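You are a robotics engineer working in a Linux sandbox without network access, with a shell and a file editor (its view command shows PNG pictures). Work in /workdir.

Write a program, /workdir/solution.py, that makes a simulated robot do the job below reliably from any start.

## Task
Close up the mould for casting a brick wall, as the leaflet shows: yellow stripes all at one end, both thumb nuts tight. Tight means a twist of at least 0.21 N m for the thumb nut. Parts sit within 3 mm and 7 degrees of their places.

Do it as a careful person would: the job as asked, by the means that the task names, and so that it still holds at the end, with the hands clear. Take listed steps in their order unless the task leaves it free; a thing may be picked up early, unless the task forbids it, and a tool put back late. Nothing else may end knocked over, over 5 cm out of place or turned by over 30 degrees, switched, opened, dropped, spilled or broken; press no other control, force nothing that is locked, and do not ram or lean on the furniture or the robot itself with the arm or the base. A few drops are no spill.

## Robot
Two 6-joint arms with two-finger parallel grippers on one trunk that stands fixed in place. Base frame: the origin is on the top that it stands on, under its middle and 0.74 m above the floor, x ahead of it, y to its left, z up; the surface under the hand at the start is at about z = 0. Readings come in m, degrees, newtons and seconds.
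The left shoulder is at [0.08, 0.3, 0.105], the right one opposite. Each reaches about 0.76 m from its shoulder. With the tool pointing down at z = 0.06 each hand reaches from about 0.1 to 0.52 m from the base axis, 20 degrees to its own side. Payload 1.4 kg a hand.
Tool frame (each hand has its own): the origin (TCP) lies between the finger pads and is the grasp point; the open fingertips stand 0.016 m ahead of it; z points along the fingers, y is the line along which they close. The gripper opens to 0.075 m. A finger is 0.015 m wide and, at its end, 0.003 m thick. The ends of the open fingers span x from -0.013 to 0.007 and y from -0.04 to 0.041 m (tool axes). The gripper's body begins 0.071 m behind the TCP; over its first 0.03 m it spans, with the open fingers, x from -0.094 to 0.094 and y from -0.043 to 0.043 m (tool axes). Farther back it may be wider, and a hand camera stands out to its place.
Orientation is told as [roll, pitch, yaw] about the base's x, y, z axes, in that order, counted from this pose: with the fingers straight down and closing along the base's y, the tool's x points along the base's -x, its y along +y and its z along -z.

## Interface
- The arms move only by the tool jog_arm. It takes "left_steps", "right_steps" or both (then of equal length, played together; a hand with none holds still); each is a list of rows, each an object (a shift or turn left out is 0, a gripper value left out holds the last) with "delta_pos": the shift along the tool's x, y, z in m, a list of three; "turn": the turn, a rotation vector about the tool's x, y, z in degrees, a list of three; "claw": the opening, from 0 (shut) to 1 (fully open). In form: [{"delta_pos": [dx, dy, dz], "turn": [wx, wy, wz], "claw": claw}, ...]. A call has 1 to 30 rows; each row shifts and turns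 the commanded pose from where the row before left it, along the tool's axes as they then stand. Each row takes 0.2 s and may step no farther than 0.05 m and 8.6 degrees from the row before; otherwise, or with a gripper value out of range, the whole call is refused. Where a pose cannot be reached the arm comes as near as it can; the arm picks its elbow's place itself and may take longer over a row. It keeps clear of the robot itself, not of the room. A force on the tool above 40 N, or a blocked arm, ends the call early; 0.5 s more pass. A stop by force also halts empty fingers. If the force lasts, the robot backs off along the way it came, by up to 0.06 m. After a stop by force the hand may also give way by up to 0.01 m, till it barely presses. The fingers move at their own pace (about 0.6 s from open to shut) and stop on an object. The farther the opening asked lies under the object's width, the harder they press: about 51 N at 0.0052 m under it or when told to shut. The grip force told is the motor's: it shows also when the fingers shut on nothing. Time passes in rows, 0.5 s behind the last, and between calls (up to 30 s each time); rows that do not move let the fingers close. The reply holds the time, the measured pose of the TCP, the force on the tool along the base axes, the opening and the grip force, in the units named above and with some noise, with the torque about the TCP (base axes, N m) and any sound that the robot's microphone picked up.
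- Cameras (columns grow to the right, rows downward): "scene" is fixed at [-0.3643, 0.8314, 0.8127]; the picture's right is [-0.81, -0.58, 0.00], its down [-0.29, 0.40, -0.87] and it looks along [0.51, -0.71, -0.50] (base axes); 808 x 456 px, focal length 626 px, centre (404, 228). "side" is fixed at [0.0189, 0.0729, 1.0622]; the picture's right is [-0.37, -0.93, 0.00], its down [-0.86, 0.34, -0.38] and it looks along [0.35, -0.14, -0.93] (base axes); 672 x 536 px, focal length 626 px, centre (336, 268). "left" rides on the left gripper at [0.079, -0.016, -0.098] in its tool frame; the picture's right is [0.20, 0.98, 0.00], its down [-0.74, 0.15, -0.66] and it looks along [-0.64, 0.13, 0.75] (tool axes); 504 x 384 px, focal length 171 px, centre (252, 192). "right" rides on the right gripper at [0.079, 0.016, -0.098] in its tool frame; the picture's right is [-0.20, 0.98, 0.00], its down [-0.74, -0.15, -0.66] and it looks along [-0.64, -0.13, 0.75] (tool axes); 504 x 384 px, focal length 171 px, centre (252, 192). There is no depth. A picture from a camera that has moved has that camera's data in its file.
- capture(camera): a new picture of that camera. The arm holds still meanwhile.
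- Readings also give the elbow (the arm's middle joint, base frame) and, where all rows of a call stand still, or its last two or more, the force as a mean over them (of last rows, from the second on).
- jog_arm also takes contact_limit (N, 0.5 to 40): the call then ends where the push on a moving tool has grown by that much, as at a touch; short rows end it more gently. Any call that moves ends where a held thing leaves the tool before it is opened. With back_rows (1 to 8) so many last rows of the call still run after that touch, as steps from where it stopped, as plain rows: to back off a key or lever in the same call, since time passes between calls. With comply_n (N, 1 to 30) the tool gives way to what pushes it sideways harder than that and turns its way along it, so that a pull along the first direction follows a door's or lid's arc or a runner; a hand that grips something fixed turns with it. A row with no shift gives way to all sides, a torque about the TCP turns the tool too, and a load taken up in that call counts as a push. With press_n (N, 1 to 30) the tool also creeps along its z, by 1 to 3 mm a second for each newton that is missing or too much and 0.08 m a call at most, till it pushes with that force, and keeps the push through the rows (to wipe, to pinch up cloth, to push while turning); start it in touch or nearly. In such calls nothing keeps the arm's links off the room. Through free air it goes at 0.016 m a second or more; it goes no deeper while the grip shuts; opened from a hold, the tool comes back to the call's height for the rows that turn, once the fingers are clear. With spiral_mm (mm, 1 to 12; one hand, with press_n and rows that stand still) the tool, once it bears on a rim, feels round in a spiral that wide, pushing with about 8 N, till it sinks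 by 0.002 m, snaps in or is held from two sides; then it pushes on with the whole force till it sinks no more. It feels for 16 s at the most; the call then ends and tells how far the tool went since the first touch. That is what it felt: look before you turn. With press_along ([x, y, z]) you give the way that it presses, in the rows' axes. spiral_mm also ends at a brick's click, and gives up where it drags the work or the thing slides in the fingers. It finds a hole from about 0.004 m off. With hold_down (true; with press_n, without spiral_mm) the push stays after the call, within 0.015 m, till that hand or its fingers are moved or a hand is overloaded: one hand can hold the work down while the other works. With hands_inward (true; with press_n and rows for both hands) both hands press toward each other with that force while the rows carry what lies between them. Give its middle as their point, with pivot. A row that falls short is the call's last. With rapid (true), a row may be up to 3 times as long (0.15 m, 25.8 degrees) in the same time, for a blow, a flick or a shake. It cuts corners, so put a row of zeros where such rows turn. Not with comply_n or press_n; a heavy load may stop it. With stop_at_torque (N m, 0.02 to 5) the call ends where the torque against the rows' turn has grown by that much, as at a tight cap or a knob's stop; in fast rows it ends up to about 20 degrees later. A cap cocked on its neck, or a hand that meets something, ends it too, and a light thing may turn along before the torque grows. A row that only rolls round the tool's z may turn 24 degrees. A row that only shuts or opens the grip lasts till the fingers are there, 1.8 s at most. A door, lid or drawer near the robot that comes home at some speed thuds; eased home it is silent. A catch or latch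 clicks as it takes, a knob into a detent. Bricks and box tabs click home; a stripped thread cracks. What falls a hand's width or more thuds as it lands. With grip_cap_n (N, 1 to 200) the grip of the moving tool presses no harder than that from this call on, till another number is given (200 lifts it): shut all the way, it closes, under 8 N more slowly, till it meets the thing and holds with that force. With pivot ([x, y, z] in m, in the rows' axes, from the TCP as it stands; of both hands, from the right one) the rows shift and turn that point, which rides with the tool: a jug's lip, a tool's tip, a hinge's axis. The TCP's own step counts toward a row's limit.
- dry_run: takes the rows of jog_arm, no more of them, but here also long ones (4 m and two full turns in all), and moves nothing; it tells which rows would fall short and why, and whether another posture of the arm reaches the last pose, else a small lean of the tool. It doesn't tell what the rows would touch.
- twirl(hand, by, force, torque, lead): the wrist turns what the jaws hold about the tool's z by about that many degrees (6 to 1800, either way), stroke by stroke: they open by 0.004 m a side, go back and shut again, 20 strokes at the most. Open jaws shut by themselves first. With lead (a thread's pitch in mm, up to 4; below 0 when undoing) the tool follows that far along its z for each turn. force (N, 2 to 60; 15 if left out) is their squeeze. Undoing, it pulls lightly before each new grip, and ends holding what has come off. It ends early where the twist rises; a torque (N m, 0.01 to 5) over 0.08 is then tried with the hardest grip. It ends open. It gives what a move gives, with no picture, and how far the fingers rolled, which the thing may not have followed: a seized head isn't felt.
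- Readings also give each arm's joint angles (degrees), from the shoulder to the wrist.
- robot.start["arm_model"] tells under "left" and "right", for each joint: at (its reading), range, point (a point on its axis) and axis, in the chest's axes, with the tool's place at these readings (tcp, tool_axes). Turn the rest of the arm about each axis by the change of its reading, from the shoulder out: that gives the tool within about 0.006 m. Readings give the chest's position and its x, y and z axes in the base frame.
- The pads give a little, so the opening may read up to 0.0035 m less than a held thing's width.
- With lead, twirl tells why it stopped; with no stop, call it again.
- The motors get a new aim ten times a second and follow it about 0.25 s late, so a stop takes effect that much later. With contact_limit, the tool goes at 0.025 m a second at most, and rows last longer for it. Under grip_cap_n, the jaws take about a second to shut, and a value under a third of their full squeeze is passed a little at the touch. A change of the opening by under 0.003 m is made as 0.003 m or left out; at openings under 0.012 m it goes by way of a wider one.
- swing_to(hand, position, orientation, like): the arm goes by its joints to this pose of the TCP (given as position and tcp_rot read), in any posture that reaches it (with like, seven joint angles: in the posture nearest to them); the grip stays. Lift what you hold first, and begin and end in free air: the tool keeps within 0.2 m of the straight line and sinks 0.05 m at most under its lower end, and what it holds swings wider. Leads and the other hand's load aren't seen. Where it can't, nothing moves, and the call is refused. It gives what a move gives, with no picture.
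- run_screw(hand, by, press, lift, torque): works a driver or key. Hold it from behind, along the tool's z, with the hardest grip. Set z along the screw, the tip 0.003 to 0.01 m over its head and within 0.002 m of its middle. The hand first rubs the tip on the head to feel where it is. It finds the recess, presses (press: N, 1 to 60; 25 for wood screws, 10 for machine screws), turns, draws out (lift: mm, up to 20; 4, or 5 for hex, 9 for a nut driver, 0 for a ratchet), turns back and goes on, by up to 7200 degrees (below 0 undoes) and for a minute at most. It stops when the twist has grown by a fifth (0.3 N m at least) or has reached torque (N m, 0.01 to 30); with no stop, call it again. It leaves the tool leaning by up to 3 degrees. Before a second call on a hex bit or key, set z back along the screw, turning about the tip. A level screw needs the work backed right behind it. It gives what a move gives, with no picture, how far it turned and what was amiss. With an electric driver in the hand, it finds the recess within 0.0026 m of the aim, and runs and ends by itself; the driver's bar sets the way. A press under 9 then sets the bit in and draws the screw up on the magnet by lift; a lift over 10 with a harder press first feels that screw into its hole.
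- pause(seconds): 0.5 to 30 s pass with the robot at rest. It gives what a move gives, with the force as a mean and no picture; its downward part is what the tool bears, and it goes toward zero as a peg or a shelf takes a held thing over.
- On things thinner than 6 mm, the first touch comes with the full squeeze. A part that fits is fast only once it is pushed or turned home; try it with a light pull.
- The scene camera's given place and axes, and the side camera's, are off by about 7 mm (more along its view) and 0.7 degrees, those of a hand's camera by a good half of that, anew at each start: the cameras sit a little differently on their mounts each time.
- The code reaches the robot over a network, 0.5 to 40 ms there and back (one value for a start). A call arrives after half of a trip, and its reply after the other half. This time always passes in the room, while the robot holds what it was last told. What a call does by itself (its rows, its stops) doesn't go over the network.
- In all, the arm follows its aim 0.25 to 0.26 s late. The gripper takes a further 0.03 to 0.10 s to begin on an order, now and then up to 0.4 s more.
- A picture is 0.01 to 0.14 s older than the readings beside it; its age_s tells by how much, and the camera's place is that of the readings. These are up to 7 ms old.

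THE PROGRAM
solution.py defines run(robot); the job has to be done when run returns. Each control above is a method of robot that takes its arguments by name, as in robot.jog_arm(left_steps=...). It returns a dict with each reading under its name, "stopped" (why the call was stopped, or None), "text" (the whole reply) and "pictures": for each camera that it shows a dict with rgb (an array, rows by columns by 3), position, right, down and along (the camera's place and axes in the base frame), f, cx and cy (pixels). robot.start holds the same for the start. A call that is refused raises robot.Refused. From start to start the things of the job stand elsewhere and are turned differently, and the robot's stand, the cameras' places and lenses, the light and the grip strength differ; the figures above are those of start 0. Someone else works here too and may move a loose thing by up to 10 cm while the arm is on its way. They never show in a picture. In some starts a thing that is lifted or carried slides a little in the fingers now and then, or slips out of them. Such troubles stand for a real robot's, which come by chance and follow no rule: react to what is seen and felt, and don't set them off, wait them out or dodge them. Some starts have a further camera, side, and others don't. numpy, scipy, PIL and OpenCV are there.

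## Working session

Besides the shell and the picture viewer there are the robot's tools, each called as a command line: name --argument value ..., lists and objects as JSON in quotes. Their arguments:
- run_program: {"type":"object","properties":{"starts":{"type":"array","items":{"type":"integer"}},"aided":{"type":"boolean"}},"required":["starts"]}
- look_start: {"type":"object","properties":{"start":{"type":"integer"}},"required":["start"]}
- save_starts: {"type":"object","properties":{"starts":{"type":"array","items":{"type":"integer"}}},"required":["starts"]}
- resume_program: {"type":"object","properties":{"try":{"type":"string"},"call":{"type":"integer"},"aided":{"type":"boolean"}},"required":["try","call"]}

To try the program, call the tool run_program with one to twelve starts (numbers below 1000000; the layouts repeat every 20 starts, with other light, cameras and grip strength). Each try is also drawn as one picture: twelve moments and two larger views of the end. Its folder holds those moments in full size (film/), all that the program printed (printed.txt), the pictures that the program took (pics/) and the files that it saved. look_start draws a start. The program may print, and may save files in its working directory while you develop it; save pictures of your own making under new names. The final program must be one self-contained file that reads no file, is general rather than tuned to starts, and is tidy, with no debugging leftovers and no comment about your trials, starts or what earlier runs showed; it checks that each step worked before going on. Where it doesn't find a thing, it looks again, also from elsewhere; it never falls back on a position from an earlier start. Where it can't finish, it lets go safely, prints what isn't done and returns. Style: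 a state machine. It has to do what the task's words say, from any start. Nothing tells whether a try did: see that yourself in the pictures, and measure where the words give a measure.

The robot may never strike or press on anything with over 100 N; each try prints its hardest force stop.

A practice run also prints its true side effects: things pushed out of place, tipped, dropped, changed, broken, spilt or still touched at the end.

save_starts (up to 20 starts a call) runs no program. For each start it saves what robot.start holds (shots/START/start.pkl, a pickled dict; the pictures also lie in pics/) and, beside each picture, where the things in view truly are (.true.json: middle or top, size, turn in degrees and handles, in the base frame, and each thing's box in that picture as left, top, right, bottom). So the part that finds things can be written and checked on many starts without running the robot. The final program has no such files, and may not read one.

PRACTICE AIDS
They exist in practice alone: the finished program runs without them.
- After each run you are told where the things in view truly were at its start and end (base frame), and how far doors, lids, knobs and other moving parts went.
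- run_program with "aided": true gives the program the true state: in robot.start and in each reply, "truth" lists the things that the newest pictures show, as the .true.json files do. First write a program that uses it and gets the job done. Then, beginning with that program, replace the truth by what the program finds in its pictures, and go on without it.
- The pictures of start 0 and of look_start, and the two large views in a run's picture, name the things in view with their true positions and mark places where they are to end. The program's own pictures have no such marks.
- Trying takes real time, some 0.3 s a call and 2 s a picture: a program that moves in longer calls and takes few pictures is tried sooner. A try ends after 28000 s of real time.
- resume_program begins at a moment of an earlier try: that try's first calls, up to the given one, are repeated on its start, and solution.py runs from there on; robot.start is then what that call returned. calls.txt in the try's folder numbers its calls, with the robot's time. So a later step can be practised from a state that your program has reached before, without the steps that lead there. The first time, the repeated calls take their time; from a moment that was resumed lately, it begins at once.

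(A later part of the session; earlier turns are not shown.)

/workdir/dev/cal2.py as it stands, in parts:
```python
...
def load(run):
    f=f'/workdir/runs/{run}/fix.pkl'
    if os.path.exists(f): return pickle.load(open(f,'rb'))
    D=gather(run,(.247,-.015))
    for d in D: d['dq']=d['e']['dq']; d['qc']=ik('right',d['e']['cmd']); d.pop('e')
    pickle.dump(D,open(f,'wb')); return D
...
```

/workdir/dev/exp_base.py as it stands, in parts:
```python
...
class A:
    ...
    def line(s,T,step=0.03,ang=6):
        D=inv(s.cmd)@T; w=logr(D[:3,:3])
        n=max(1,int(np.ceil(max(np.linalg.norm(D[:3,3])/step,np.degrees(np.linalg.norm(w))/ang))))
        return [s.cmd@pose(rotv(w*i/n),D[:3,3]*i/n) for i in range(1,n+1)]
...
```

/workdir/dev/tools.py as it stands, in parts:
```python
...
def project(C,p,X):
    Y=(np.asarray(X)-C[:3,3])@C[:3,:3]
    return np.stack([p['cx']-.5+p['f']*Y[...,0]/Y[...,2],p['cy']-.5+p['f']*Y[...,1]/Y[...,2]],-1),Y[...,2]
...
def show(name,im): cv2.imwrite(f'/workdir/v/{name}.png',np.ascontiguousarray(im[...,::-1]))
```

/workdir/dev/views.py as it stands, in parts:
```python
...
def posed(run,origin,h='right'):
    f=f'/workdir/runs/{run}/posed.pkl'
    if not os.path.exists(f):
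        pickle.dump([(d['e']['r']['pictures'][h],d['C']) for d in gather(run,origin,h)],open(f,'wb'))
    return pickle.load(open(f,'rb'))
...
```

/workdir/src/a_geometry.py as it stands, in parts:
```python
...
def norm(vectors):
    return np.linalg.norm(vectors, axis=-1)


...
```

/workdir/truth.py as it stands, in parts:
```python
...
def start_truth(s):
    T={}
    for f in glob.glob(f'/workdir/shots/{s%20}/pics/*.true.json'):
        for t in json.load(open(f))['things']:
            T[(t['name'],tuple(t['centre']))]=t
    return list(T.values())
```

```bash
cd /workdir; cat dev/grid.py; cat dev/tools.py; cat dev/exp_base.py; cat truth.py
```

```text
from tools import *
from scipy import ndimage as ndi
PITCH=0.05
def ridges(rgb):
    g=np.log(cv2.GaussianBlur(rgb.astype(np.float32)@np.float32([.35,.5,.15])+8,(0,0),0.9))
    k=lambda *a:np.float32(a)
    D1,D2,I=k(-.5,0,.5),k(1,-2,1),k(0,1,0)
    gx,gy,xx,yy,xy=(cv2.sepFilter2D(g,-1,a,b) for a,b in((D1,I),(I,D1),(D2,I),(I,D2),(D1,D1)))
    sxx,syy,sxy=(cv2.GaussianBlur(a,(0,0),1.0) for a in(xx-yy,xy,xy))
    lam=(xx+yy)/2-np.hypot((xx-yy)/2,xy)
    th=0.5*np.arctan2(-2*xy,-(xx-yy)); nx,ny=np.cos(th),np.sin(th)
    t=-(gx*nx+gy*ny)/np.minimum(lam,-1e-6)
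    ok=(lam<-0.008)&(lam>-0.12)&(np.abs(t*nx)<.55)&(np.abs(t*ny)<.55)
    ok[:4]=ok[-4:]=ok[:,:4]=ok[:,-4:]=False
    v,u=np.nonzero(ok); n=np.c_[nx[ok],ny[ok]]; P=np.c_[u,v]+n*t[ok][:,None]
    sm=cv2.GaussianBlur(rgb.astype(np.float32),(0,0),1.0)+8
    S=lambda im,P:cv2.remap(im,P.astype(np.float32)[None],None,cv2.INTER_LINEAR)[0]
    a,b=np.log(S(sm,P+3*n)),np.log(S(sm,P-3*n)); c=S(g,P)
    keep=(np.abs(a-b).max(1)<0.13)&(a.mean(1)>3.9)&(c-np.maximum(S(g,P+2.5*n),S(g,P-2.5*n))>0.015)
    keep&=(a[:,0]-a[:,2]<0.85)&(a[:,0]-a[:,1]>0)
    P,n=P[keep],n[keep]
    # sharpen the direction from neighbours
    from scipy.spatial import cKDTree
    d,idx=cKDTree(P).query(P,14,distance_upper_bound=9); good=np.isfinite(d); idx[~good]=0
    D=P[idx]-P[:,None]; good&=(np.abs((n[idx]*n[:,None]).sum(-1))>0.9)&(np.abs((D*n[:,None]).sum(-1))<2.0)
    w=good.astype(float); m=(D*w[...,None]).sum(1)/w.sum(1)[:,None]; E=(D-m[:,None])*w[...,None]
    cxx,cyy,cxy=(E[...,0]**2).sum(1),(E[...,1]**2).sum(1),(E[...,0]*E[...,1]).sum(1)
    th=0.5*np.arctan2(2*cxy,cxx-cyy); keep=good.sum(1)>=7
    return P[keep],np.c_[np.cos(th),np.sin(th)][keep]
def rays(p,P): return np.c_[(P-[p['cx']-.5,p['cy']-.5])/p['f'],np.ones(len(P))]
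def coarse(p,C,P,T,origin):
    r=rays(p,P); N=np.cross(r,np.c_[T,np.zeros(len(T))]); N/=np.linalg.norm(N,axis=1)[:,None]
    R=C[:3,:3].copy(); dn=(r@R.T)[:,2]/np.linalg.norm(r,axis=1)<-0.35
    for s in (.12,.08,.05,.04,.03,.02,.02,.02):
        W=N[dn]@R.T; ax=(np.abs(W[:,1])<np.abs(W[:,0])).astype(int); e=W[np.arange(len(W)),ax]
        J=np.cross(W,np.eye(3)[ax]); w=1/(1+(e/s)**2)**2
        R=rotv(-np.linalg.solve(J.T@(J*w[:,None])+np.eye(3)*0.5,J.T@(e*w)))@R
    d=(r@R.T)[dn]; g=d[:,:2]/-d[:,2:]; good=np.abs(e)<0.05
    best=(-1,)
    for h in C[2,3]+np.arange(-0.025,0.025,0.0005):
        z=[np.exp(2j*np.pi*(g[good&(ax!=k),k]*h+C[k,3]-origin[k])/PITCH).sum() for k in(0,1)]
        if abs(z[0])+abs(z[1])>best[0]: best=(abs(z[0])+abs(z[1]),h,np.angle(z)*PITCH/2/np.pi)
    return pose(R,[*(C[:2,3]-best[2]),best[1]])
def refine(p,C,P,T,origin,scales=(3,2,1,.7,.5,.4,.4),ext=((0,6),(-12,0))):
    r=rays(p,P); C=C.copy()
    for s in scales:
        d=r@C[:3,:3].T; t=-C[2,3]/np.minimum(d[:,2],-1e-3); X=C[:3,3]+d*t[:,None]
        dt=np.c_[T,np.zeros(len(T))]@C[:3,:3].T; tang=dt-d*(dt[:,2]/d[:,2])[:,None]; tang/=np.linalg.norm(tang,axis=1)[:,None]
        k=(np.abs(tang[:,0])>np.abs(tang[:,1])).astype(int); i=np.arange(len(k))
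        G=(X[:,:2]-origin)/PITCH
        ok=(d[:,2]<-0.1)&(np.abs(tang[i,k])<0.25)&(G[:,0]>ext[0][0]-.2)&(G[:,0]<ext[0][1]+.2)&(G[:,1]>ext[1][0]-.2)&(G[:,1]<ext[1][1]+.2)
        X[i,k]=np.round(G[i,k])*PITCH+np.array(origin)[k]
        Y=(X-C[:3,3])@C[:3,:3]; n=np.c_[-T[:,1],T[:,0]]
        e=((Y[:,:2]/Y[:,2:]-r[:,:2])*n).sum(1)*p['f']
        gY=np.c_[n,-(n*Y[:,:2]).sum(1)/Y[:,2]]*(p['f']/Y[:,2:]); gW=gY@C[:3,:3].T
        J=np.c_[-gW,-np.cross(X-C[:3,3],gW)]; w=ok/(1+(e/s)**2)**2
        H=J.T@(J*w[:,None]); dx=-np.linalg.solve(H+np.diag([1e3]*3+[1e2]*3),J.T@(e*w))
        C=pose(rotv(dx[3:])@C[:3,:3],C[:3,3]+dx[:3])
    inl=ok&(np.abs(e)<0.6)
    return C,inl,np.sqrt(np.mean(e[inl]**2)),np.sqrt(np.diag(np.linalg.inv(H+1e-3*np.eye(6))))*0.2
if __name__=='__main__':
    L=caps('004_start0'); ims=[]
    for e in L:
        p=e['r']['pictures']['right']; C0=cam_of(p); t=time.time(); P,T=ridges(p['rgb'])
        C=coarse(p,C0,P,T,(.235,.185)); C,inl,rms,sd=refine(p,C,P,T,(.235,.185))
        print(len(P),inl.sum(),'%.2f'%rms,np.round((C-C0)[:3,3]*1000,1),np.round(np.degrees(logr(C[:3,:3]@C0[:3,:3].T)),2),np.round(sd*([1000]*3+[57]*3),2),'%.2f'%(time.time()-t))
        im=p['rgb'].copy()
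        for q,k in zip(P,inl): im[int(round(q[1])),int(round(q[0]))]=(0,255,0) if k else (0,0,255)
        ims.append(im)
    show('a',np.vstack([np.hstack(ims[i:i+4]) for i in range(0,12,4)]))
import cv2, json
from kin import *
def cam_of(p):
    R=np.array([p['right'],p['down'],p['along']]).T
    u,_,vt=np.linalg.svd(R); return pose(u@vt,p['position'])
def project(C,p,X):
    Y=(np.asarray(X)-C[:3,3])@C[:3,:3]
    return np.stack([p['cx']-.5+p['f']*Y[...,0]/Y[...,2],p['cy']-.5+p['f']*Y[...,1]/Y[...,2]],-1),Y[...,2]
def rectify(p,C,x0,x1,y0,y1,res,z=0):
    xs=np.arange(x1,x0,-res);ys=np.arange(y1,y0,-res)
    X=np.stack([*np.meshgrid(xs,ys,indexing='ij'),np.full((len(xs),len(ys)),z)],-1)
    uv,d=project(C,p,X); uv[d<0.01]=-100
    return cv2.remap(p['rgb'],uv.astype(np.float32),None,cv2.INTER_CUBIC)
def caps(run):
    return [e for e in pickle.load(open(f'/workdir/runs/{run}/log.pkl','rb')) if e['kind']=='cap']
def show(name,im): cv2.imwrite(f'/workdir/v/{name}.png',np.ascontiguousarray(im[...,::-1]))
LOG=[]
class A:
    def __init__(s, robot, h):
        s.robot=robot; s.h=h; s.r=robot.start; s.cmd=read_pose(s.r,h)
    def T(s): return read_pose(s.r,s.h)
    def log(s,kind,**k):
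        r={a:b for a,b in s.r.items() if a!='arm_model'}
        if kind!='cap': 
            k['haspics']=list((r.get('pictures') or {}).keys()); r.pop('pictures',None)
        LOG.append(dict(kind=kind,h=s.h,cmd=s.cmd.copy(),r=r,**k))
    def rows(s,poses,claw=None):
        out=[];c=s.cmd
        for P in poses:
            D=inv(c)@P
            row={"delta_pos":D[:3,3].tolist(),"turn":np.degrees(logr(D[:3,:3])).tolist()}
            if claw is not None: row["claw"]=claw
            out.append(row); c=P
        return out
    def play(s,poses,claw=None,**k):
        for i in range(0,len(poses),30):
            t=time.time()
            s.r=s.robot.jog_arm(**{s.h+'_steps':s.rows(poses[i:i+30],claw)},**k)
            s.cmd=poses[i:i+30][-1]; s.log('jog',k=k,real=time.time()-t)
            if s.r['stopped']: print('STOP',s.r['stopped']); break
        return s.r
    def line(s,T,step=0.03,ang=6):
        D=inv(s.cmd)@T; w=logr(D[:3,:3])
        n=max(1,int(np.ceil(max(np.linalg.norm(D[:3,3])/step,np.degrees(np.linalg.norm(w))/ang))))
        return [s.cmd@pose(rotv(w*i/n),D[:3,3]*i/n) for i in range(1,n+1)]
    def joint(s,T):
        q0=ik(s.h,s.cmd); q1=ik(s.h,T)
        assert margin(q1)>0,(T,q1)
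        n=1
        while True:
            P=[fk(s.h,q0+(q1-q0)*i/n) for i in range(n+1)]
            if all(np.linalg.norm((inv(a)@b)[:3,3])<0.035 and np.linalg.norm(logr((inv(a)@b)[:3,:3]))<np.radians(8) for a,b in zip(P,P[1:])): return P[1:]
            n+=1
    def cap(s,cam=None,**k):
        t=time.time()
        c=s.robot.capture(camera=cam or s.h); s.r={**s.r,**c}; s.log('cap',real=time.time()-t,keys=list(c),**k); return s.r
def down(x,y,z,yaw=0,pitch=0,roll=0):
    return pose(rz(yaw)@ry_(np.radians(pitch))@rx_(np.radians(roll))@DOWN,[x,y,z])
def save():
    pickle.dump(LOG,open('log.pkl','wb'))
import json,glob
def start_truth(s):
    T={}
    for f in glob.glob(f'/workdir/shots/{s%20}/pics/*.true.json'):
        for t in json.load(open(f))['things']:
            T[(t['name'],tuple(t['centre']))]=t
    return list(T.values())
```

```bash
cd /workdir; cat dev/cal3.py; cat dev/cal2.py | head -80; python3 -c "
from truth import *
for t in start_truth(0): print(t)
"
```

```text
from cal2 import *
rng=np.random.default_rng(0)
sig=np.r_[[np.radians(2.5)]*6,[.003]*3,[np.radians(.4)]*3,.012,.012,.0015,np.radians([.7,.7,.5]),np.radians([.01,.1,.1,.5,.3,.01])]
for run in('006_start5','006_start25','006_start45'):
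    D,Q,C,M,tau,dq=setup(run)
    def tool(x,i): return G.motion(x[12:18])@G.tool_pose('right',Q[i]+x[:6]+x[18:]*tau[i])
    def err(x,i):
        P=tool(x,i)@M@G.motion(x[6:12]); return np.c_[(C[i]-P)[:,:3,3]/.0005,G.step_of(C[i]@G.inverse(P))[:,3:]/np.radians(.13)]
    fit=lambda i:least_squares(lambda x:np.r_[err(x,i).ravel(),x/sig],np.zeros(24),loss='soft_l1',f_scale=2,x_scale=sig).x
    al=np.arange(len(Q)); x=fit(al); tcp=lambda x:G.inverse(M@G.motion(x[6:12]))[:3,3]*1000
    print(run,'off',np.degrees(x[:6]).round(2),'flex',np.degrees(x[18:]).round(2),'base',np.degrees(x[15:18]).round(2),'tcp',tcp(x).round(2))
    p=caps(run)[0]['r']['pictures']['right']
    print('   tips px',project(M@G.motion(x[6:12]),p,[[0,.0375,.016],[0,-.0375,.016]])[0].round(1).ravel())
    cv2.imwrite(f'/workdir/v/t_{run}.png',cv2.resize(np.median([e['r']['pictures']['right']['rgb'][140:240,180:340] for e in caps(run)[:40]],0).astype(np.uint8)[...,::-1],None,fx=4,fy=4,interpolation=cv2.INTER_CUBIC))
    for n in(6,12,24):
        E=[];T=[]
        for k in range(8):
            y=fit(rng.choice(al,n,replace=False)); E.append(np.sqrt((err(y,al)**2).mean(0))); T.append(tcp(y)-tcp(x))
        print('  ',n,(np.mean(E,0)*[.5,.5,.5,.13,.13,.13]).round(2),np.sqrt(np.mean(np.square(T),0)).round(2))
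from cal1 import *
import sys; sys.path.insert(0,'../src')
import a_geometry as G
def load(run):
    f=f'/workdir/runs/{run}/fix.pkl'
    if os.path.exists(f): return pickle.load(open(f,'rb'))
    D=gather(run,(.247,-.015))
    for d in D: d['dq']=d['e']['dq']; d['qc']=ik('right',d['e']['cmd']); d.pop('e')
    pickle.dump(D,open(f,'wb')); return D
def setup(run):
    D=load(run)
    Q=np.array([d['q'] for d in D]); C=np.array([d['C'] for d in D]); M=np.mean([G.step_of(inv(d['T'])@d['C0']) for d in D],0)
    return D,Q,C,G.motion(M),np.array([grav('right',q) for q in Q]),np.array([d['dq'] for d in D])
if __name__=='__main__':
  for run in('006_start5','006_start25','006_start45'):
    D,Q,C,M,tau,dq=setup(run); print(run,len(D))
    def model(x,names):
        X=dict(zip(names,x.reshape(-1,6))); z=np.zeros(6); g=lambda k:X.get(k,z)
        q=Q+g('off')+g('flex')*tau+g('gain')*(Q-Q.mean(0))+g('sin')*np.sin(Q)+g('cos')*np.cos(Q)+g('sin2')*np.sin(2*Q)+g('cos2')*np.cos(2*Q)+g('dir')*np.tanh(dq/.01)+g('sg')*np.tanh(tau/.05)
        return G.motion(g('base'))@G.tool_pose('right',q)@M@G.motion(g('cam'))
    def res(x,names):
        P=model(x,names); e=np.c_[(C-P)[:,:3,3]*1000,np.degrees(G.step_of(C@G.inverse(P))[:,3:])*3]
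        return np.r_[e.ravel(),x*10]
    for names in(['off','cam','base'],['off','cam','base','flex'],['off','cam','base','gain'],['off','cam','base','dir'],['off','cam','base','sg'],['off','cam','base','sin','cos'],['off','cam','base','sin','cos','flex','dir','sg'],['off','cam','base','sin','cos','flex','dir','sg','sin2','cos2']):
        s=least_squares(res,np.zeros(6*len(names)),args=(names,),loss='soft_l1'); e=s.fun[:6*len(Q)].reshape(-1,6)/[1,1,1,3,3,3]
        print(names[3:],np.round(1.48*np.median(np.abs(e),0),2))
        if len(names) in(8,):
            for n,v in zip(names,s.x.reshape(-1,6)): print('   ',n,np.round(v*([1000]*3+[57.3]*3) if n in('cam','base') else v*57.3,2))
{'name': 'mould clamp base', 'centre': [0.221, -0.166, 0.04], 'size': [0.236, 0.084, 0.08], 'yaw': -172.0, 'tilt': 0, 'foot_top_z': [0.0, 0.08]}
{'name': 'lower mould half', 'centre': [0.247, 0.151, 0.009], 'size': [0.15, 0.056, 0.018], 'yaw': -120.0, 'tilt': 0, 'foot_top_z': [0.0, 0.018]}
{'name': 'window core', 'centre': [0.396, 0.139, 0.013], 'size': [0.016, 0.016, 0.025], 'yaw': -176.0, 'tilt': 0, 'foot_top_z': [0.0, 0.025], 'box': [95, 61, 129, 86]}
{'name': 'door core', 'centre': [0.264, -0.048, 0.013], 'size': [0.016, 0.028, 0.025], 'yaw': -133.0, 'tilt': 0, 'foot_top_z': [0.0, 0.025]}
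{'name': 'window core', 'centre': [0.365, 0.082, 0.013], 'size': [0.016, 0.016, 0.025], 'yaw': -101.0, 'tilt': 0, 'foot_top_z': [0.0, 0.025], 'box': [6, 0, 56, 27]}
{'name': 'round vent core', 'centre': [0.547, 0.179, 0.013], 'size': [0.013, 0.013, 0.025], 'yaw': 13.0, 'tilt': 0, 'foot_top_z': [0.0, 0.025], 'box': [153, 181, 167, 195]}
{'name': 'upper mould half', 'centre': [0.455, 0.105, 0.008], 'size': [0.15, 0.056, 0.016], 'yaw': -90.0, 'tilt': 0, 'foot_top_z': [0.0, 0.016], 'box': [0, 70, 162, 157]}
{'name': 'plywood clamp plate', 'centre': [0.43, -0.122, 0.015], 'size': [0.224, 0.054, 0.01], 'yaw': -89.0, 'tilt': 0, 'foot_top_z': [0.01, 0.02]}
{'name': 'pressure collar', 'centre': [0.263, -0.349, 0.005], 'size': [0.022, 0.022, 0.01], 'yaw': -142.0, 'tilt': 0, 'foot_top_z': [0.0, 0.01]}
{'name': 'pressure collar', 'centre': [0.539, -0.392, 0.005], 'size': [0.022, 0.022, 0.01], 'yaw': 144.0, 'tilt': 0, 'foot_top_z': [0.0, 0.01]}
{'name': 'pouring cup', 'centre': [0.152, -0.409, 0.018], 'size': [0.028, 0.028, 0.036], 'yaw': -14.0, 'tilt': 0, 'foot_top_z': [0.0, 0.036]}
{'name': 'air riser', 'centre': [0.37, -0.181, 0.019], 'size': [0.012, 0.012, 0.038], 'yaw': 123.0, 'tilt': 0, 'foot_top_z': [0.0, 0.038]}
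{'name': 'air riser', 'centre': [0.391, -0.333, 0.019], 'size': [0.012, 0.012, 0.038], 'yaw': 36.0, 'tilt': 0, 'foot_top_z': [0.0, 0.038]}
{'name': 'thumb nut', 'centre': [0.315, -0.379, 0.008], 'size': [0.03, 0.03, 0.015], 'yaw': -31.0, 'tilt': 0, 'foot_top_z': [0.0, 0.015]}
{'name': 'thumb nut', 'centre': [0.318, -0.433, 0.008], 'size': [0.03, 0.03, 0.015], 'yaw': -73.0, 'tilt': 0, 'foot_top_z': [0.0, 0.015]}
{'name': 'slate roof', 'centre': [0.43, 0.335, 0.026], 'size': [0.164, 0.112, 0.052], 'yaw': -90.0, 'tilt': 0, 'foot_top_z': [0.0, 0.052], 'box': [211, 86, 350, 190]}
```

View /workdir/start0/pics/000_side.png

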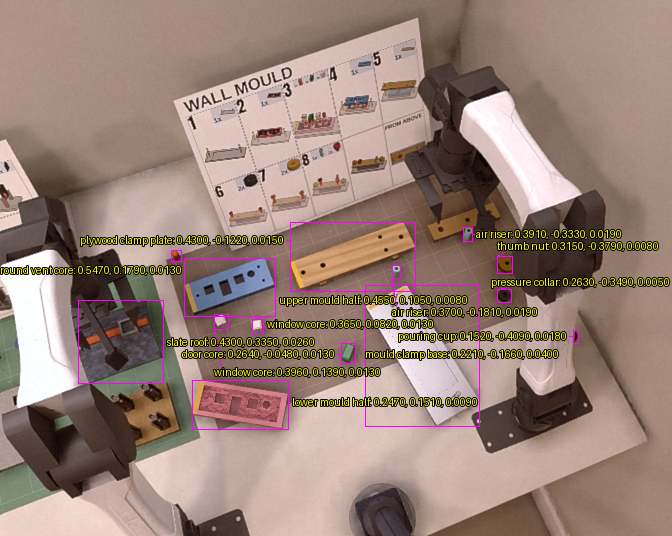

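View /workdir/start0/pics/000_scene.png

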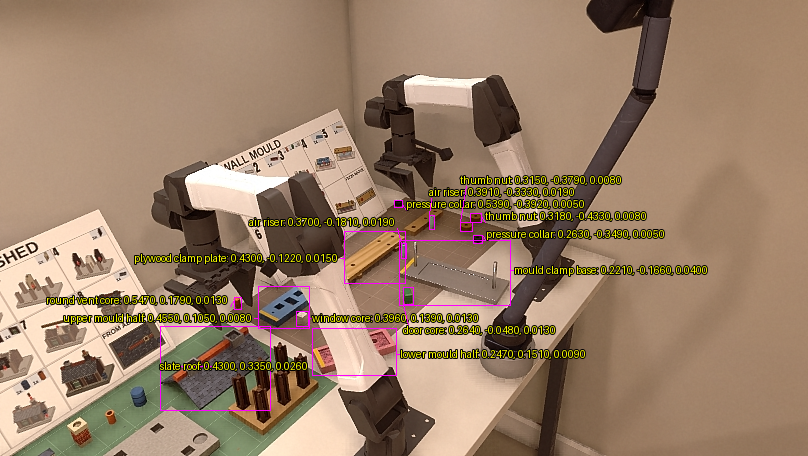

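```bash
cd /workdir; cat > dev/layouts.py <<'E'
import sys; sys.path.insert(0,'/workdir')
from truth import *
import numpy as np, cv2
col={'mould clamp base':(160,160,160),'lower mould half':(150,130,240),'upper mould half':(230,150,80),'plywood clamp plate':(90,190,230),'window core':(255,255,255),'door core':(60,200,60),'round vent core':(30,110,255),'pressure collar':(0,0,0),'thumb nut':(0,170,220),'air riser':(220,220,60),'pouring cup':(30,30,230)}
ims=[]
for s in range(20):
    T=start_truth(s); im=np.full((330,400,3),110,np.uint8)
    pl=[t for t in T if t['name']=='plywood clamp plate'][0]
    roof=[t for t in T if t['name']=='slate roof']
    ox,oy=(np.array(roof[0]['centre'][:2])-[.43,.335]) if roof else (np.array(pl['centre'][:2])-[.43,-.125])
    px=lambda x,y:(int((0.30+oy-y)*500),int((0.6+ox-x)*500))
    cv2.rectangle(im,px(.55+ox,.2+oy),px(.22+ox,-.44+oy),(90,100,130),-1)
    cv2.line(im,px(.6+ox,-.48+oy),px(-.1,-.48+oy),(0,0,0),2)
    cv2.circle(im,px(0,0),25,(60,60,60),-1)
    for y in(.3,-.3):
        cv2.rectangle(im,px(.095,y+.1),px(.025,y-.1),(50,50,50),-1); cv2.circle(im,px(.06,y),235,(200,200,200),1)
    for t in T:
        if t['name'] not in col: continue
        a=np.radians(t['yaw']); R=np.array([[np.cos(a),-np.sin(a)],[np.sin(a),np.cos(a)]]); sx,sy=np.array(t['size'][:2])/2
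        P=np.array([[sx,sy],[sx,-sy],[-sx,-sy],[-sx,sy]])@R.T+t['centre'][:2]
        cv2.fillPoly(im,[np.array([px(*p) for p in P])],col[t['name']])
        if sx>.05: cv2.line(im,px(*P[2]),px(*P[3]),(0,255,255),2)
    cv2.putText(im,f'{s} ({ox:.2f},{oy:.2f})',(3,14),0,.5,(255,255,255),1); ims.append(im)
for k in (0,1):
    cv2.imwrite(f'/workdir/v/lay{k}.png',np.vstack([np.hstack((ims[k*12:k*12+12]+[ims[0]*0]*4)[i:i+4]) for i in range(0,12-4*k,4)]))
E
python3 dev/layouts.py
```

```text
(no output)
```

View /workdir/v/lay0.png

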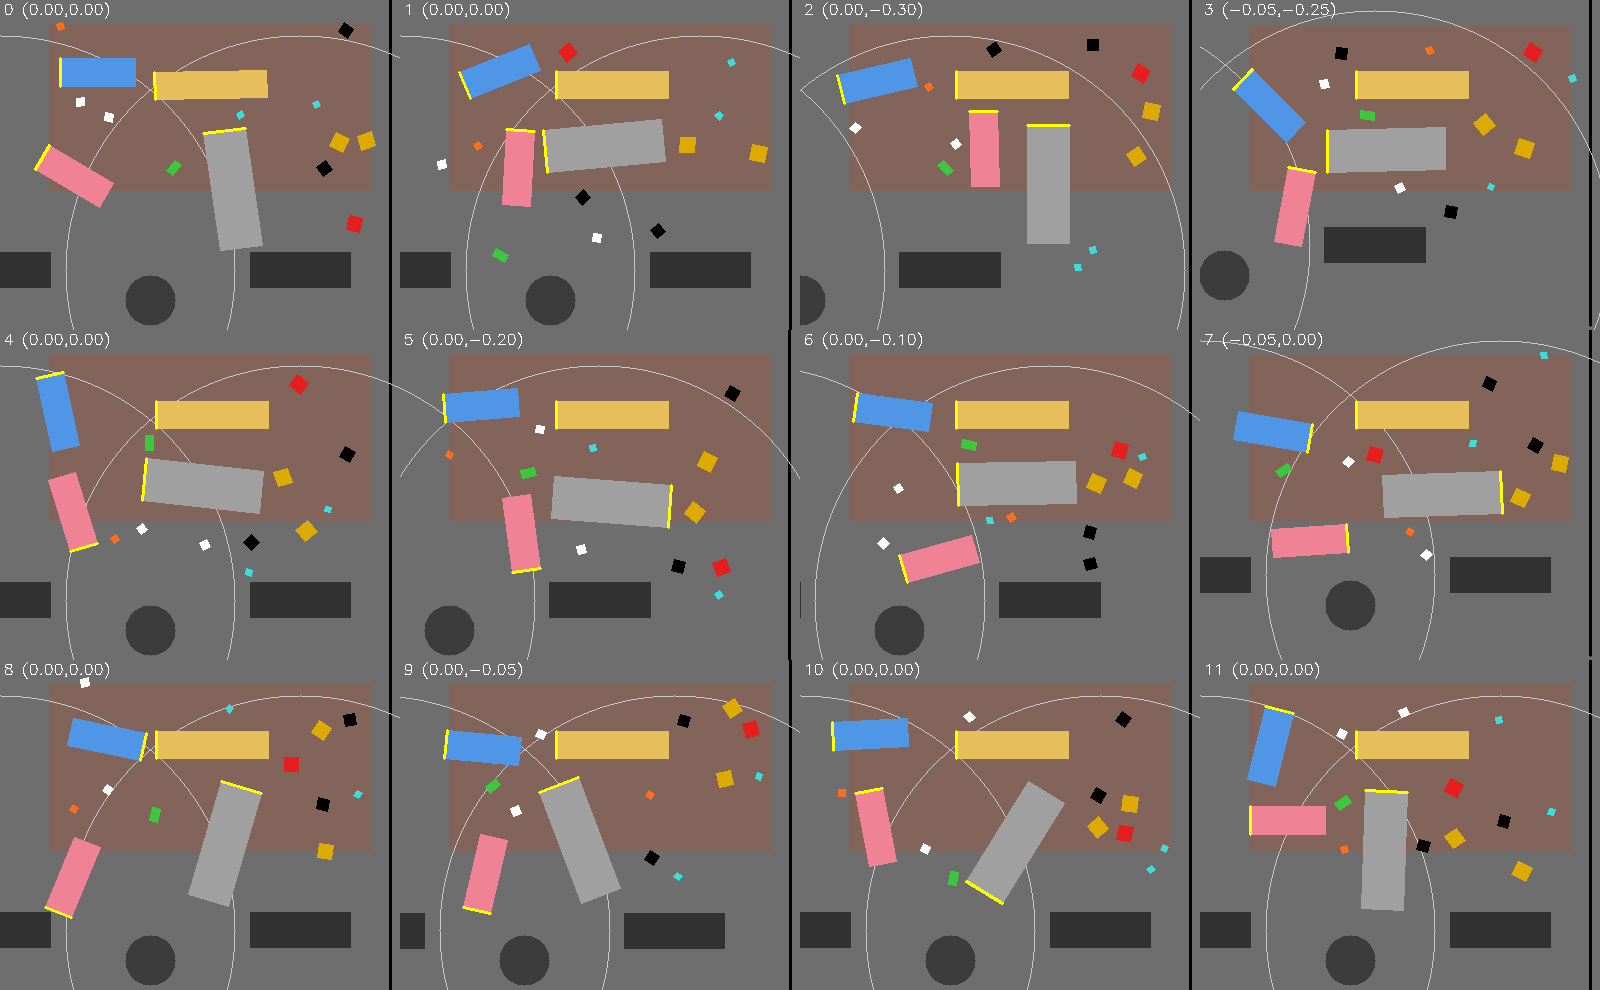

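View /workdir/v/lay1.png

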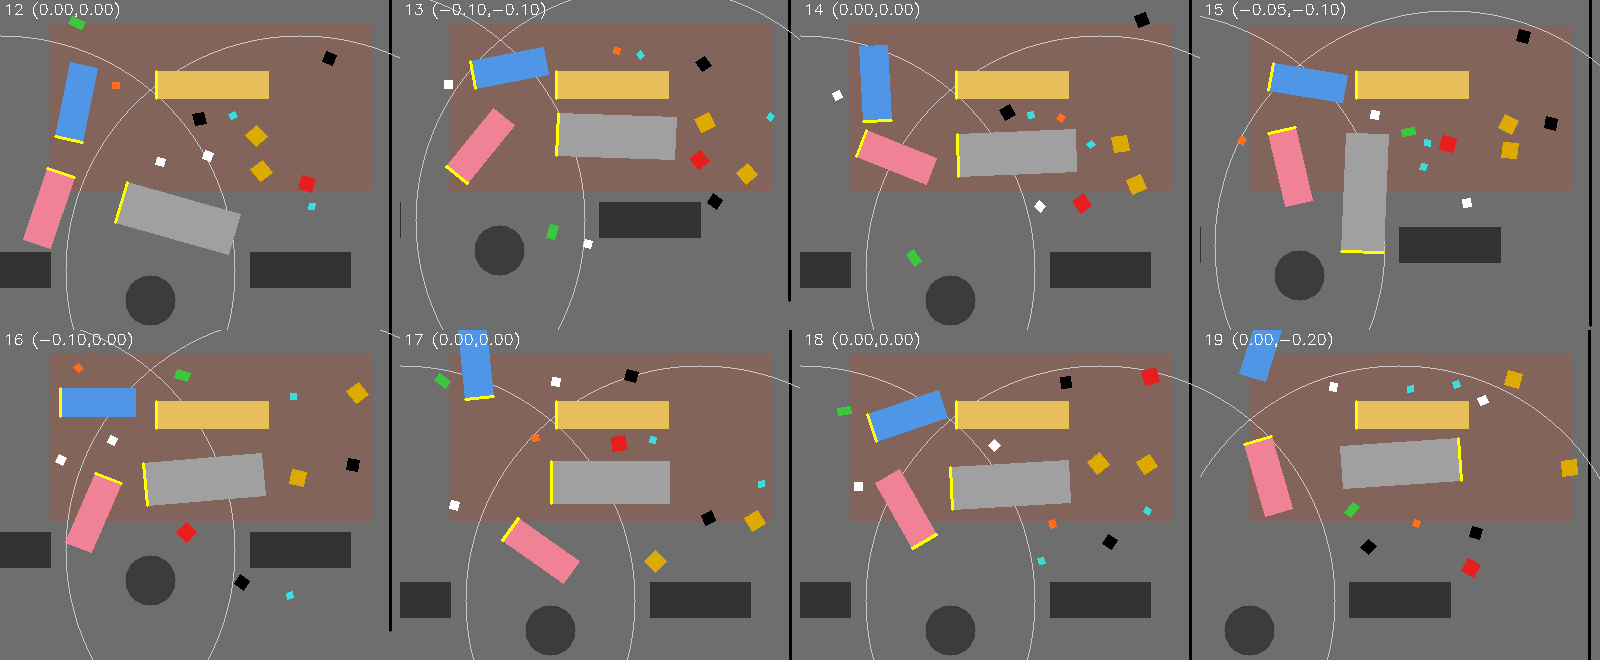

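```bash
cd /workdir; grep -n "def grav" -A14 dev/cal1.py; cat dev/views.py; cat dev/e4.py; python3 - <<'E'
import pickle
s=pickle.load(open('/workdir/shots/0/start.pkl','rb'))
print(s.keys()); p=s['pictures']['right']; print({k:v for k,v in p.items() if k!='rgb'})
for i in range(20):
    s=pickle.load(open(f'/workdir/shots/{i}/start.pkl','rb')); print(i,list(s['pictures']),s['pictures']['right']['f'],s['right_position'],s['right_tcp_rot'],s['left_position'])
E
```

```text
15:def grav(h,q):
16-    T,P,A=fk(h,q,True)
17-    ms=[(1.3,(P[1]+P[2])/2,2),(1.0,(P[2]+P[3])/2,3),(.45,P[4],4),(.4,P[4]+T[:3,2]*.02,5),(.6,P[4]+T[:3,2]*.09,6)]
18-    return np.array([sum(np.cross(c-P[j],[0,0,-9.81*m])@A[j] for m,c,k in ms if k>j) for j in range(6)])
19-if __name__=='__main__':
20-    D=gather('004_start0',(.235,.185))
21-    def res(x,mode):
22-        out=[]
23-        for d in D:
24-            q=d['q']+x[:6]
25-            if mode>=1: q=q+x[14:20]*grav('right',d['q'])
26-            M=pose(np.eye(3),[x[12],x[13],0])@fk('right',q)@inv(d['T'])@d['C0']@se3(x[6:12])
27-            out.append(np.r_[(d['C']-M)[:3,3]*1000,np.degrees(logr(d['C'][:3,:3]@M[:3,:3].T))*3])
28-        return np.r_[np.ravel(out),x*3]
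29-    for mode in(0,1):
from cal1 import *
import sys; sys.path.insert(0,'../src')
import a_geometry as G
def posed(run,origin,h='right'):
    f=f'/workdir/runs/{run}/posed.pkl'
    if not os.path.exists(f):
        pickle.dump([(d['e']['r']['pictures'][h],d['C']) for d in gather(run,origin,h)],open(f,'wb'))
    return pickle.load(open(f,'rb'))
def fuse(V,O,hx,hy,res,maxd=0.27,mincos=0.6):
    xs=np.arange(-hx,hx,res)+res/2; ys=np.arange(hy,-hy,-res)-res/2
    X=G.carry(O,np.stack([*np.meshgrid(xs,ys),np.zeros((len(ys),len(xs)))],-1).reshape(-1,3)).reshape(len(ys),len(xs),3)
    acc=np.zeros(X.shape,np.float32); W=np.zeros(X.shape[:2],np.float32)
    for p,C in V:
        uv,d=project(C,p,X); D=C[:3,3]-X; r=G.norm(D)
        fing=(uv[...,1]>150)&(uv[...,0]>110)&(uv[...,0]<420)
        w=((d>0.02)&(r<maxd)&(D@O[:3,2]/r>mincos)&(uv[...,0]>2)&(uv[...,0]<501)&(uv[...,1]>2)&(uv[...,1]<381)&~fing)/np.maximum(d,.05)**4
        if w.max()==0: continue
        acc+=cv2.remap(p['rgb'],uv.astype(np.float32),None,cv2.INTER_CUBIC)*w[...,None]; W+=w
    return np.clip(acc/np.maximum(W,1e-6)[...,None],0,255).astype(np.uint8)
def ticks(im,hx,hy,res,step=0.01):
    im=im.copy()
    for x in np.arange(-round(hx//step),hx//step+1)*step:
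        u=int(round((x+hx)/res)); cv2.putText(im,'%d'%round(x*1000),(u-8,10),0,.35,(255,255,255))
        for y in np.arange(-round(hy//step),hy//step+1)*step:
            v=int(round((hy-y)/res)); cv2.drawMarker(im,(u,v),(0,255,0),0,3); cv2.putText(im,'%d'%round(y*1000),(0,v+4),0,.35,(255,255,255))
    return im
if __name__=='__main__':
    V=sum((posed(r,(.235,-.015)) for r in('006_start5','006_start25','006_start45')),[])
    d=np.radians; res=0.00015
    ims=[ticks(fuse(V,O,.125,hy,res),.125,hy,res) for O,hy in((G.flat(.256,-.323,d(86),.012),.048),(G.flat(.193,-.143,d(8),.018),.033),(G.flat(.449,-.063,d(-86),.016),.033),(G.flat(.43,-.325,d(-90),.02),.033))]
    show('a',np.vstack(ims))
def run(robot):
    a=A(robot,'right')
    def rep(tag): 
        r=a.r; print(tag,'cmd',np.round(a.cmd[:3,3]*1000,1),'err',np.round((a.T()[:3,3]-a.cmd[:3,3])*1000,1),'F',r['right_force'],r.get('right_mean force'),r['time_s'])
    try:
        x,y=0.30,-0.42+0.35
        a.play(a.joint(down(0.36,-0.3,0.13)));a.play(a.joint(down(x,y,0.13,40)));a.play(a.line(down(x,y,0.05,40))); rep('0'); a.cap()
        for d in ([.0004,0,0],[-.0004,0,0],[0,.0004,0],[0,-.0004,0],[0,0,-.0006],[0,0,.0006]):
            for i in range(6):
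                T=a.cmd.copy(); T[:3,3]+=d; a.play([T]); rep(''); a.cap()
        a.play([a.cmd]*3,0)
        a.play(a.line(down(x,y,0.022,40))); rep('low'); a.cap()
        for i in range(14):
            T=a.cmd.copy(); T[2,3]-=.0012; a.play([T,T,T]); rep('dn'); a.cap()
        a.play(a.line(down(x,y,0.03,40))); rep('up')
        r=a.play(a.line(down(x,y,0.0,40),step=.002),contact_limit=5); rep('cl'); print(r['text'][:300])
    finally: save()
dict_keys(['stopped', 'text', 'time_s', 'left_position', 'left_tcp_rot', 'left_force', 'left_wrist_torque', 'left_grip_width', 'left_gripper_force', 'left_joint angles', 'left_elbow', 'right_position', 'right_tcp_rot', 'right_force', 'right_wrist_torque', 'right_grip_width', 'right_gripper_force', 'right_joint angles', 'right_elbow', 'chest position', 'chest axes', 'pictures', 'arm_model'])
{'position': array([ 0.3209, -0.2818,  0.228 ]), 'right': array([0.2059, 0.9786, 0.003 ]), 'down': array([ 0.7345, -0.1566,  0.6603]), 'along': array([ 0.6466, -0.1337, -0.751 ]), 'f': 170.6, 'cx': 252.0, 'cy': 192.0, 'age_s': 0.024}
0 ['scene', 'right', 'left', 'side'] 170.6 [0.3999, -0.298, 0.1305] [0.2, -0.4, -0.2] [0.398, 0.2978, 0.1311]
1 ['scene', 'right', 'left', 'side'] 170.6 [0.3972, -0.2988, 0.1298] [0.2, 0.6, 0.6] [0.3987, 0.2979, 0.127]
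2 ['scene', 'right', 'left', 'side'] 170.6 [0.3987, -0.2981, 0.1306] [0.1, -0.1, 0.5] [0.3988, 0.2978, 0.1225]
3 ['scene', 'right', 'left', 'side'] 170.6 [0.0701, -0.5704, 0.1257] [-0.1, 0.2, -0.1] [0.3979, 0.298, 0.1314]
4 ['scene', 'right', 'left', 'side'] 170.6 [0.3989, -0.2978, 0.1309] [0.1, -0.2, -0.1] [0.397, 0.2978, 0.1317]
5 ['scene', 'right', 'left', 'side'] 170.6 [0.3982, -0.298, 0.1308] [0.2, 0.0, -0.1] [0.3991, 0.2975, 0.1315]
6 ['scene', 'right', 'left', 'side'] 170.6 [0.3997, -0.2977, 0.131] [0.2, -0.5, -0.2] [0.4001, 0.2978, 0.1169]
7 ['scene', 'right', 'left', 'side'] 170.6 [0.3976, -0.2981, 0.1313] [0.2, 0.1, -0.1] [0.3987, 0.2979, 0.1242]
8 ['scene', 'right', 'left', 'side'] 170.6 [0.4, -0.298, 0.1303] [0.2, -0.5, -0.1] [0.399, 0.2976, 0.1293]
9 ['scene', 'right', 'left', 'side'] 170.6 [0.3996, -0.2983, 0.1304] [0.1, -0.4, -0.1] [0.3975, 0.2979, 0.1312]
10 ['scene', 'right', 'left', 'side'] 170.6 [0.3971, -0.2977, 0.131] [0.2, 0.3, -0.1] [0.3991, 0.2981, 0.1188]
11 ['scene', 'right', 'left', 'side'] 170.6 [0.399, -0.2982, 0.1307] [0.1, -0.2, -0.2] [0.3979, 0.2976, 0.1313]
12 ['scene', 'right', 'left', 'side'] 170.6 [0.398, -0.2978, 0.1309] [0.2, 0.1, -0.1] [0.398, 0.2976, 0.1314]
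13 ['scene', 'right', 'left', 'side'] 170.6 [0.3985, -0.2983, 0.1308] [0.1, -0.1, -0.3] [0.3968, 0.2981, 0.1318]
14 ['scene', 'right', 'left', 'side'] 170.6 [0.3992, -0.2977, 0.1306] [0.2, -0.3, -0.1] [0.4003, 0.2974, 0.1167]
15 ['scene', 'right', 'left', 'side'] 170.6 [0.4002, -0.2979, 0.1305] [0.2, -0.5, 0.0] [0.3974, 0.2978, 0.1295]
16 ['scene', 'right', 'left', 'side'] 170.6 [0.3995, -0.298, 0.1307] [0.1, -0.3, -0.2] [0.3974, 0.2979, 0.1327]
17 ['scene', 'right', 'left', 'side'] 170.6 [0.3996, -0.2977, 0.1304] [0.2, -0.4, -0.1] [0.3996, 0.2979, 0.1203]
18 ['scene', 'right', 'left', 'side'] 170.6 [0.3986, -0.298, 0.1309] [0.2, -0.2, -0.1] [0.398, 0.2975, 0.1331]
19 ['scene', 'right', 'left', 'side'] 170.6 [0.3985, -0.2983, 0.131] [-0.1, -0.1, 0.0] [0.3992, 0.2977, 0.1205]
```

```bash
cd /workdir; cat > dev/crops.py <<'E'
from views import *
sys.path.insert(0,'/workdir')
from truth import start_truth
T=start_truth(5)
rows=[]
for run in('006_start5','006_start45'):
  V=posed(run,(.235,-.015))
  for names in (('thumb nut','air riser','pouring cup','pressure collar'),):
    row=[]
    for nm in names:
        c=[]
        for t in T:
            if t['name']!=nm: continue
            X=np.array(t['centre'])
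            for p,C in V:
                uv,d=project(C,p,X)
                if d>0.02 and 30<uv[0]<474 and 30<uv[1]<354 and not(uv[1]>130 and 90<uv[0]<440):
                    r=np.linalg.norm(C[:3,3]-X); c.append((r,(C[2,3]-X[2])/r,uv,p))
        for key in (lambda a:a[0],lambda a:a[0]+a[1]*.5):
            r,cs,uv,p=min(c,key=key); u,v=np.round(uv).astype(int)
            im=cv2.resize(p['rgb'][v-28:v+28,u-28:u+28],None,fx=3.5,fy=3.5,interpolation=cv2.INTER_CUBIC); cv2.putText(im,'%.2f %.2f'%(r,cs),(2,12),0,.4,(255,255,255)); row.append(im)
    rows.append(np.hstack(row))
big=np.hstack([posed(r,(.235,-.015))[i][0]['rgb'] for r,i in(('006_start5',3),('006_start25',30),('006_start45',60))])
a=np.vstack(rows); show('a',np.vstack([a[:,:1512],big]))
E
cd dev; python3 crops.py
```

```text
(no output)
```

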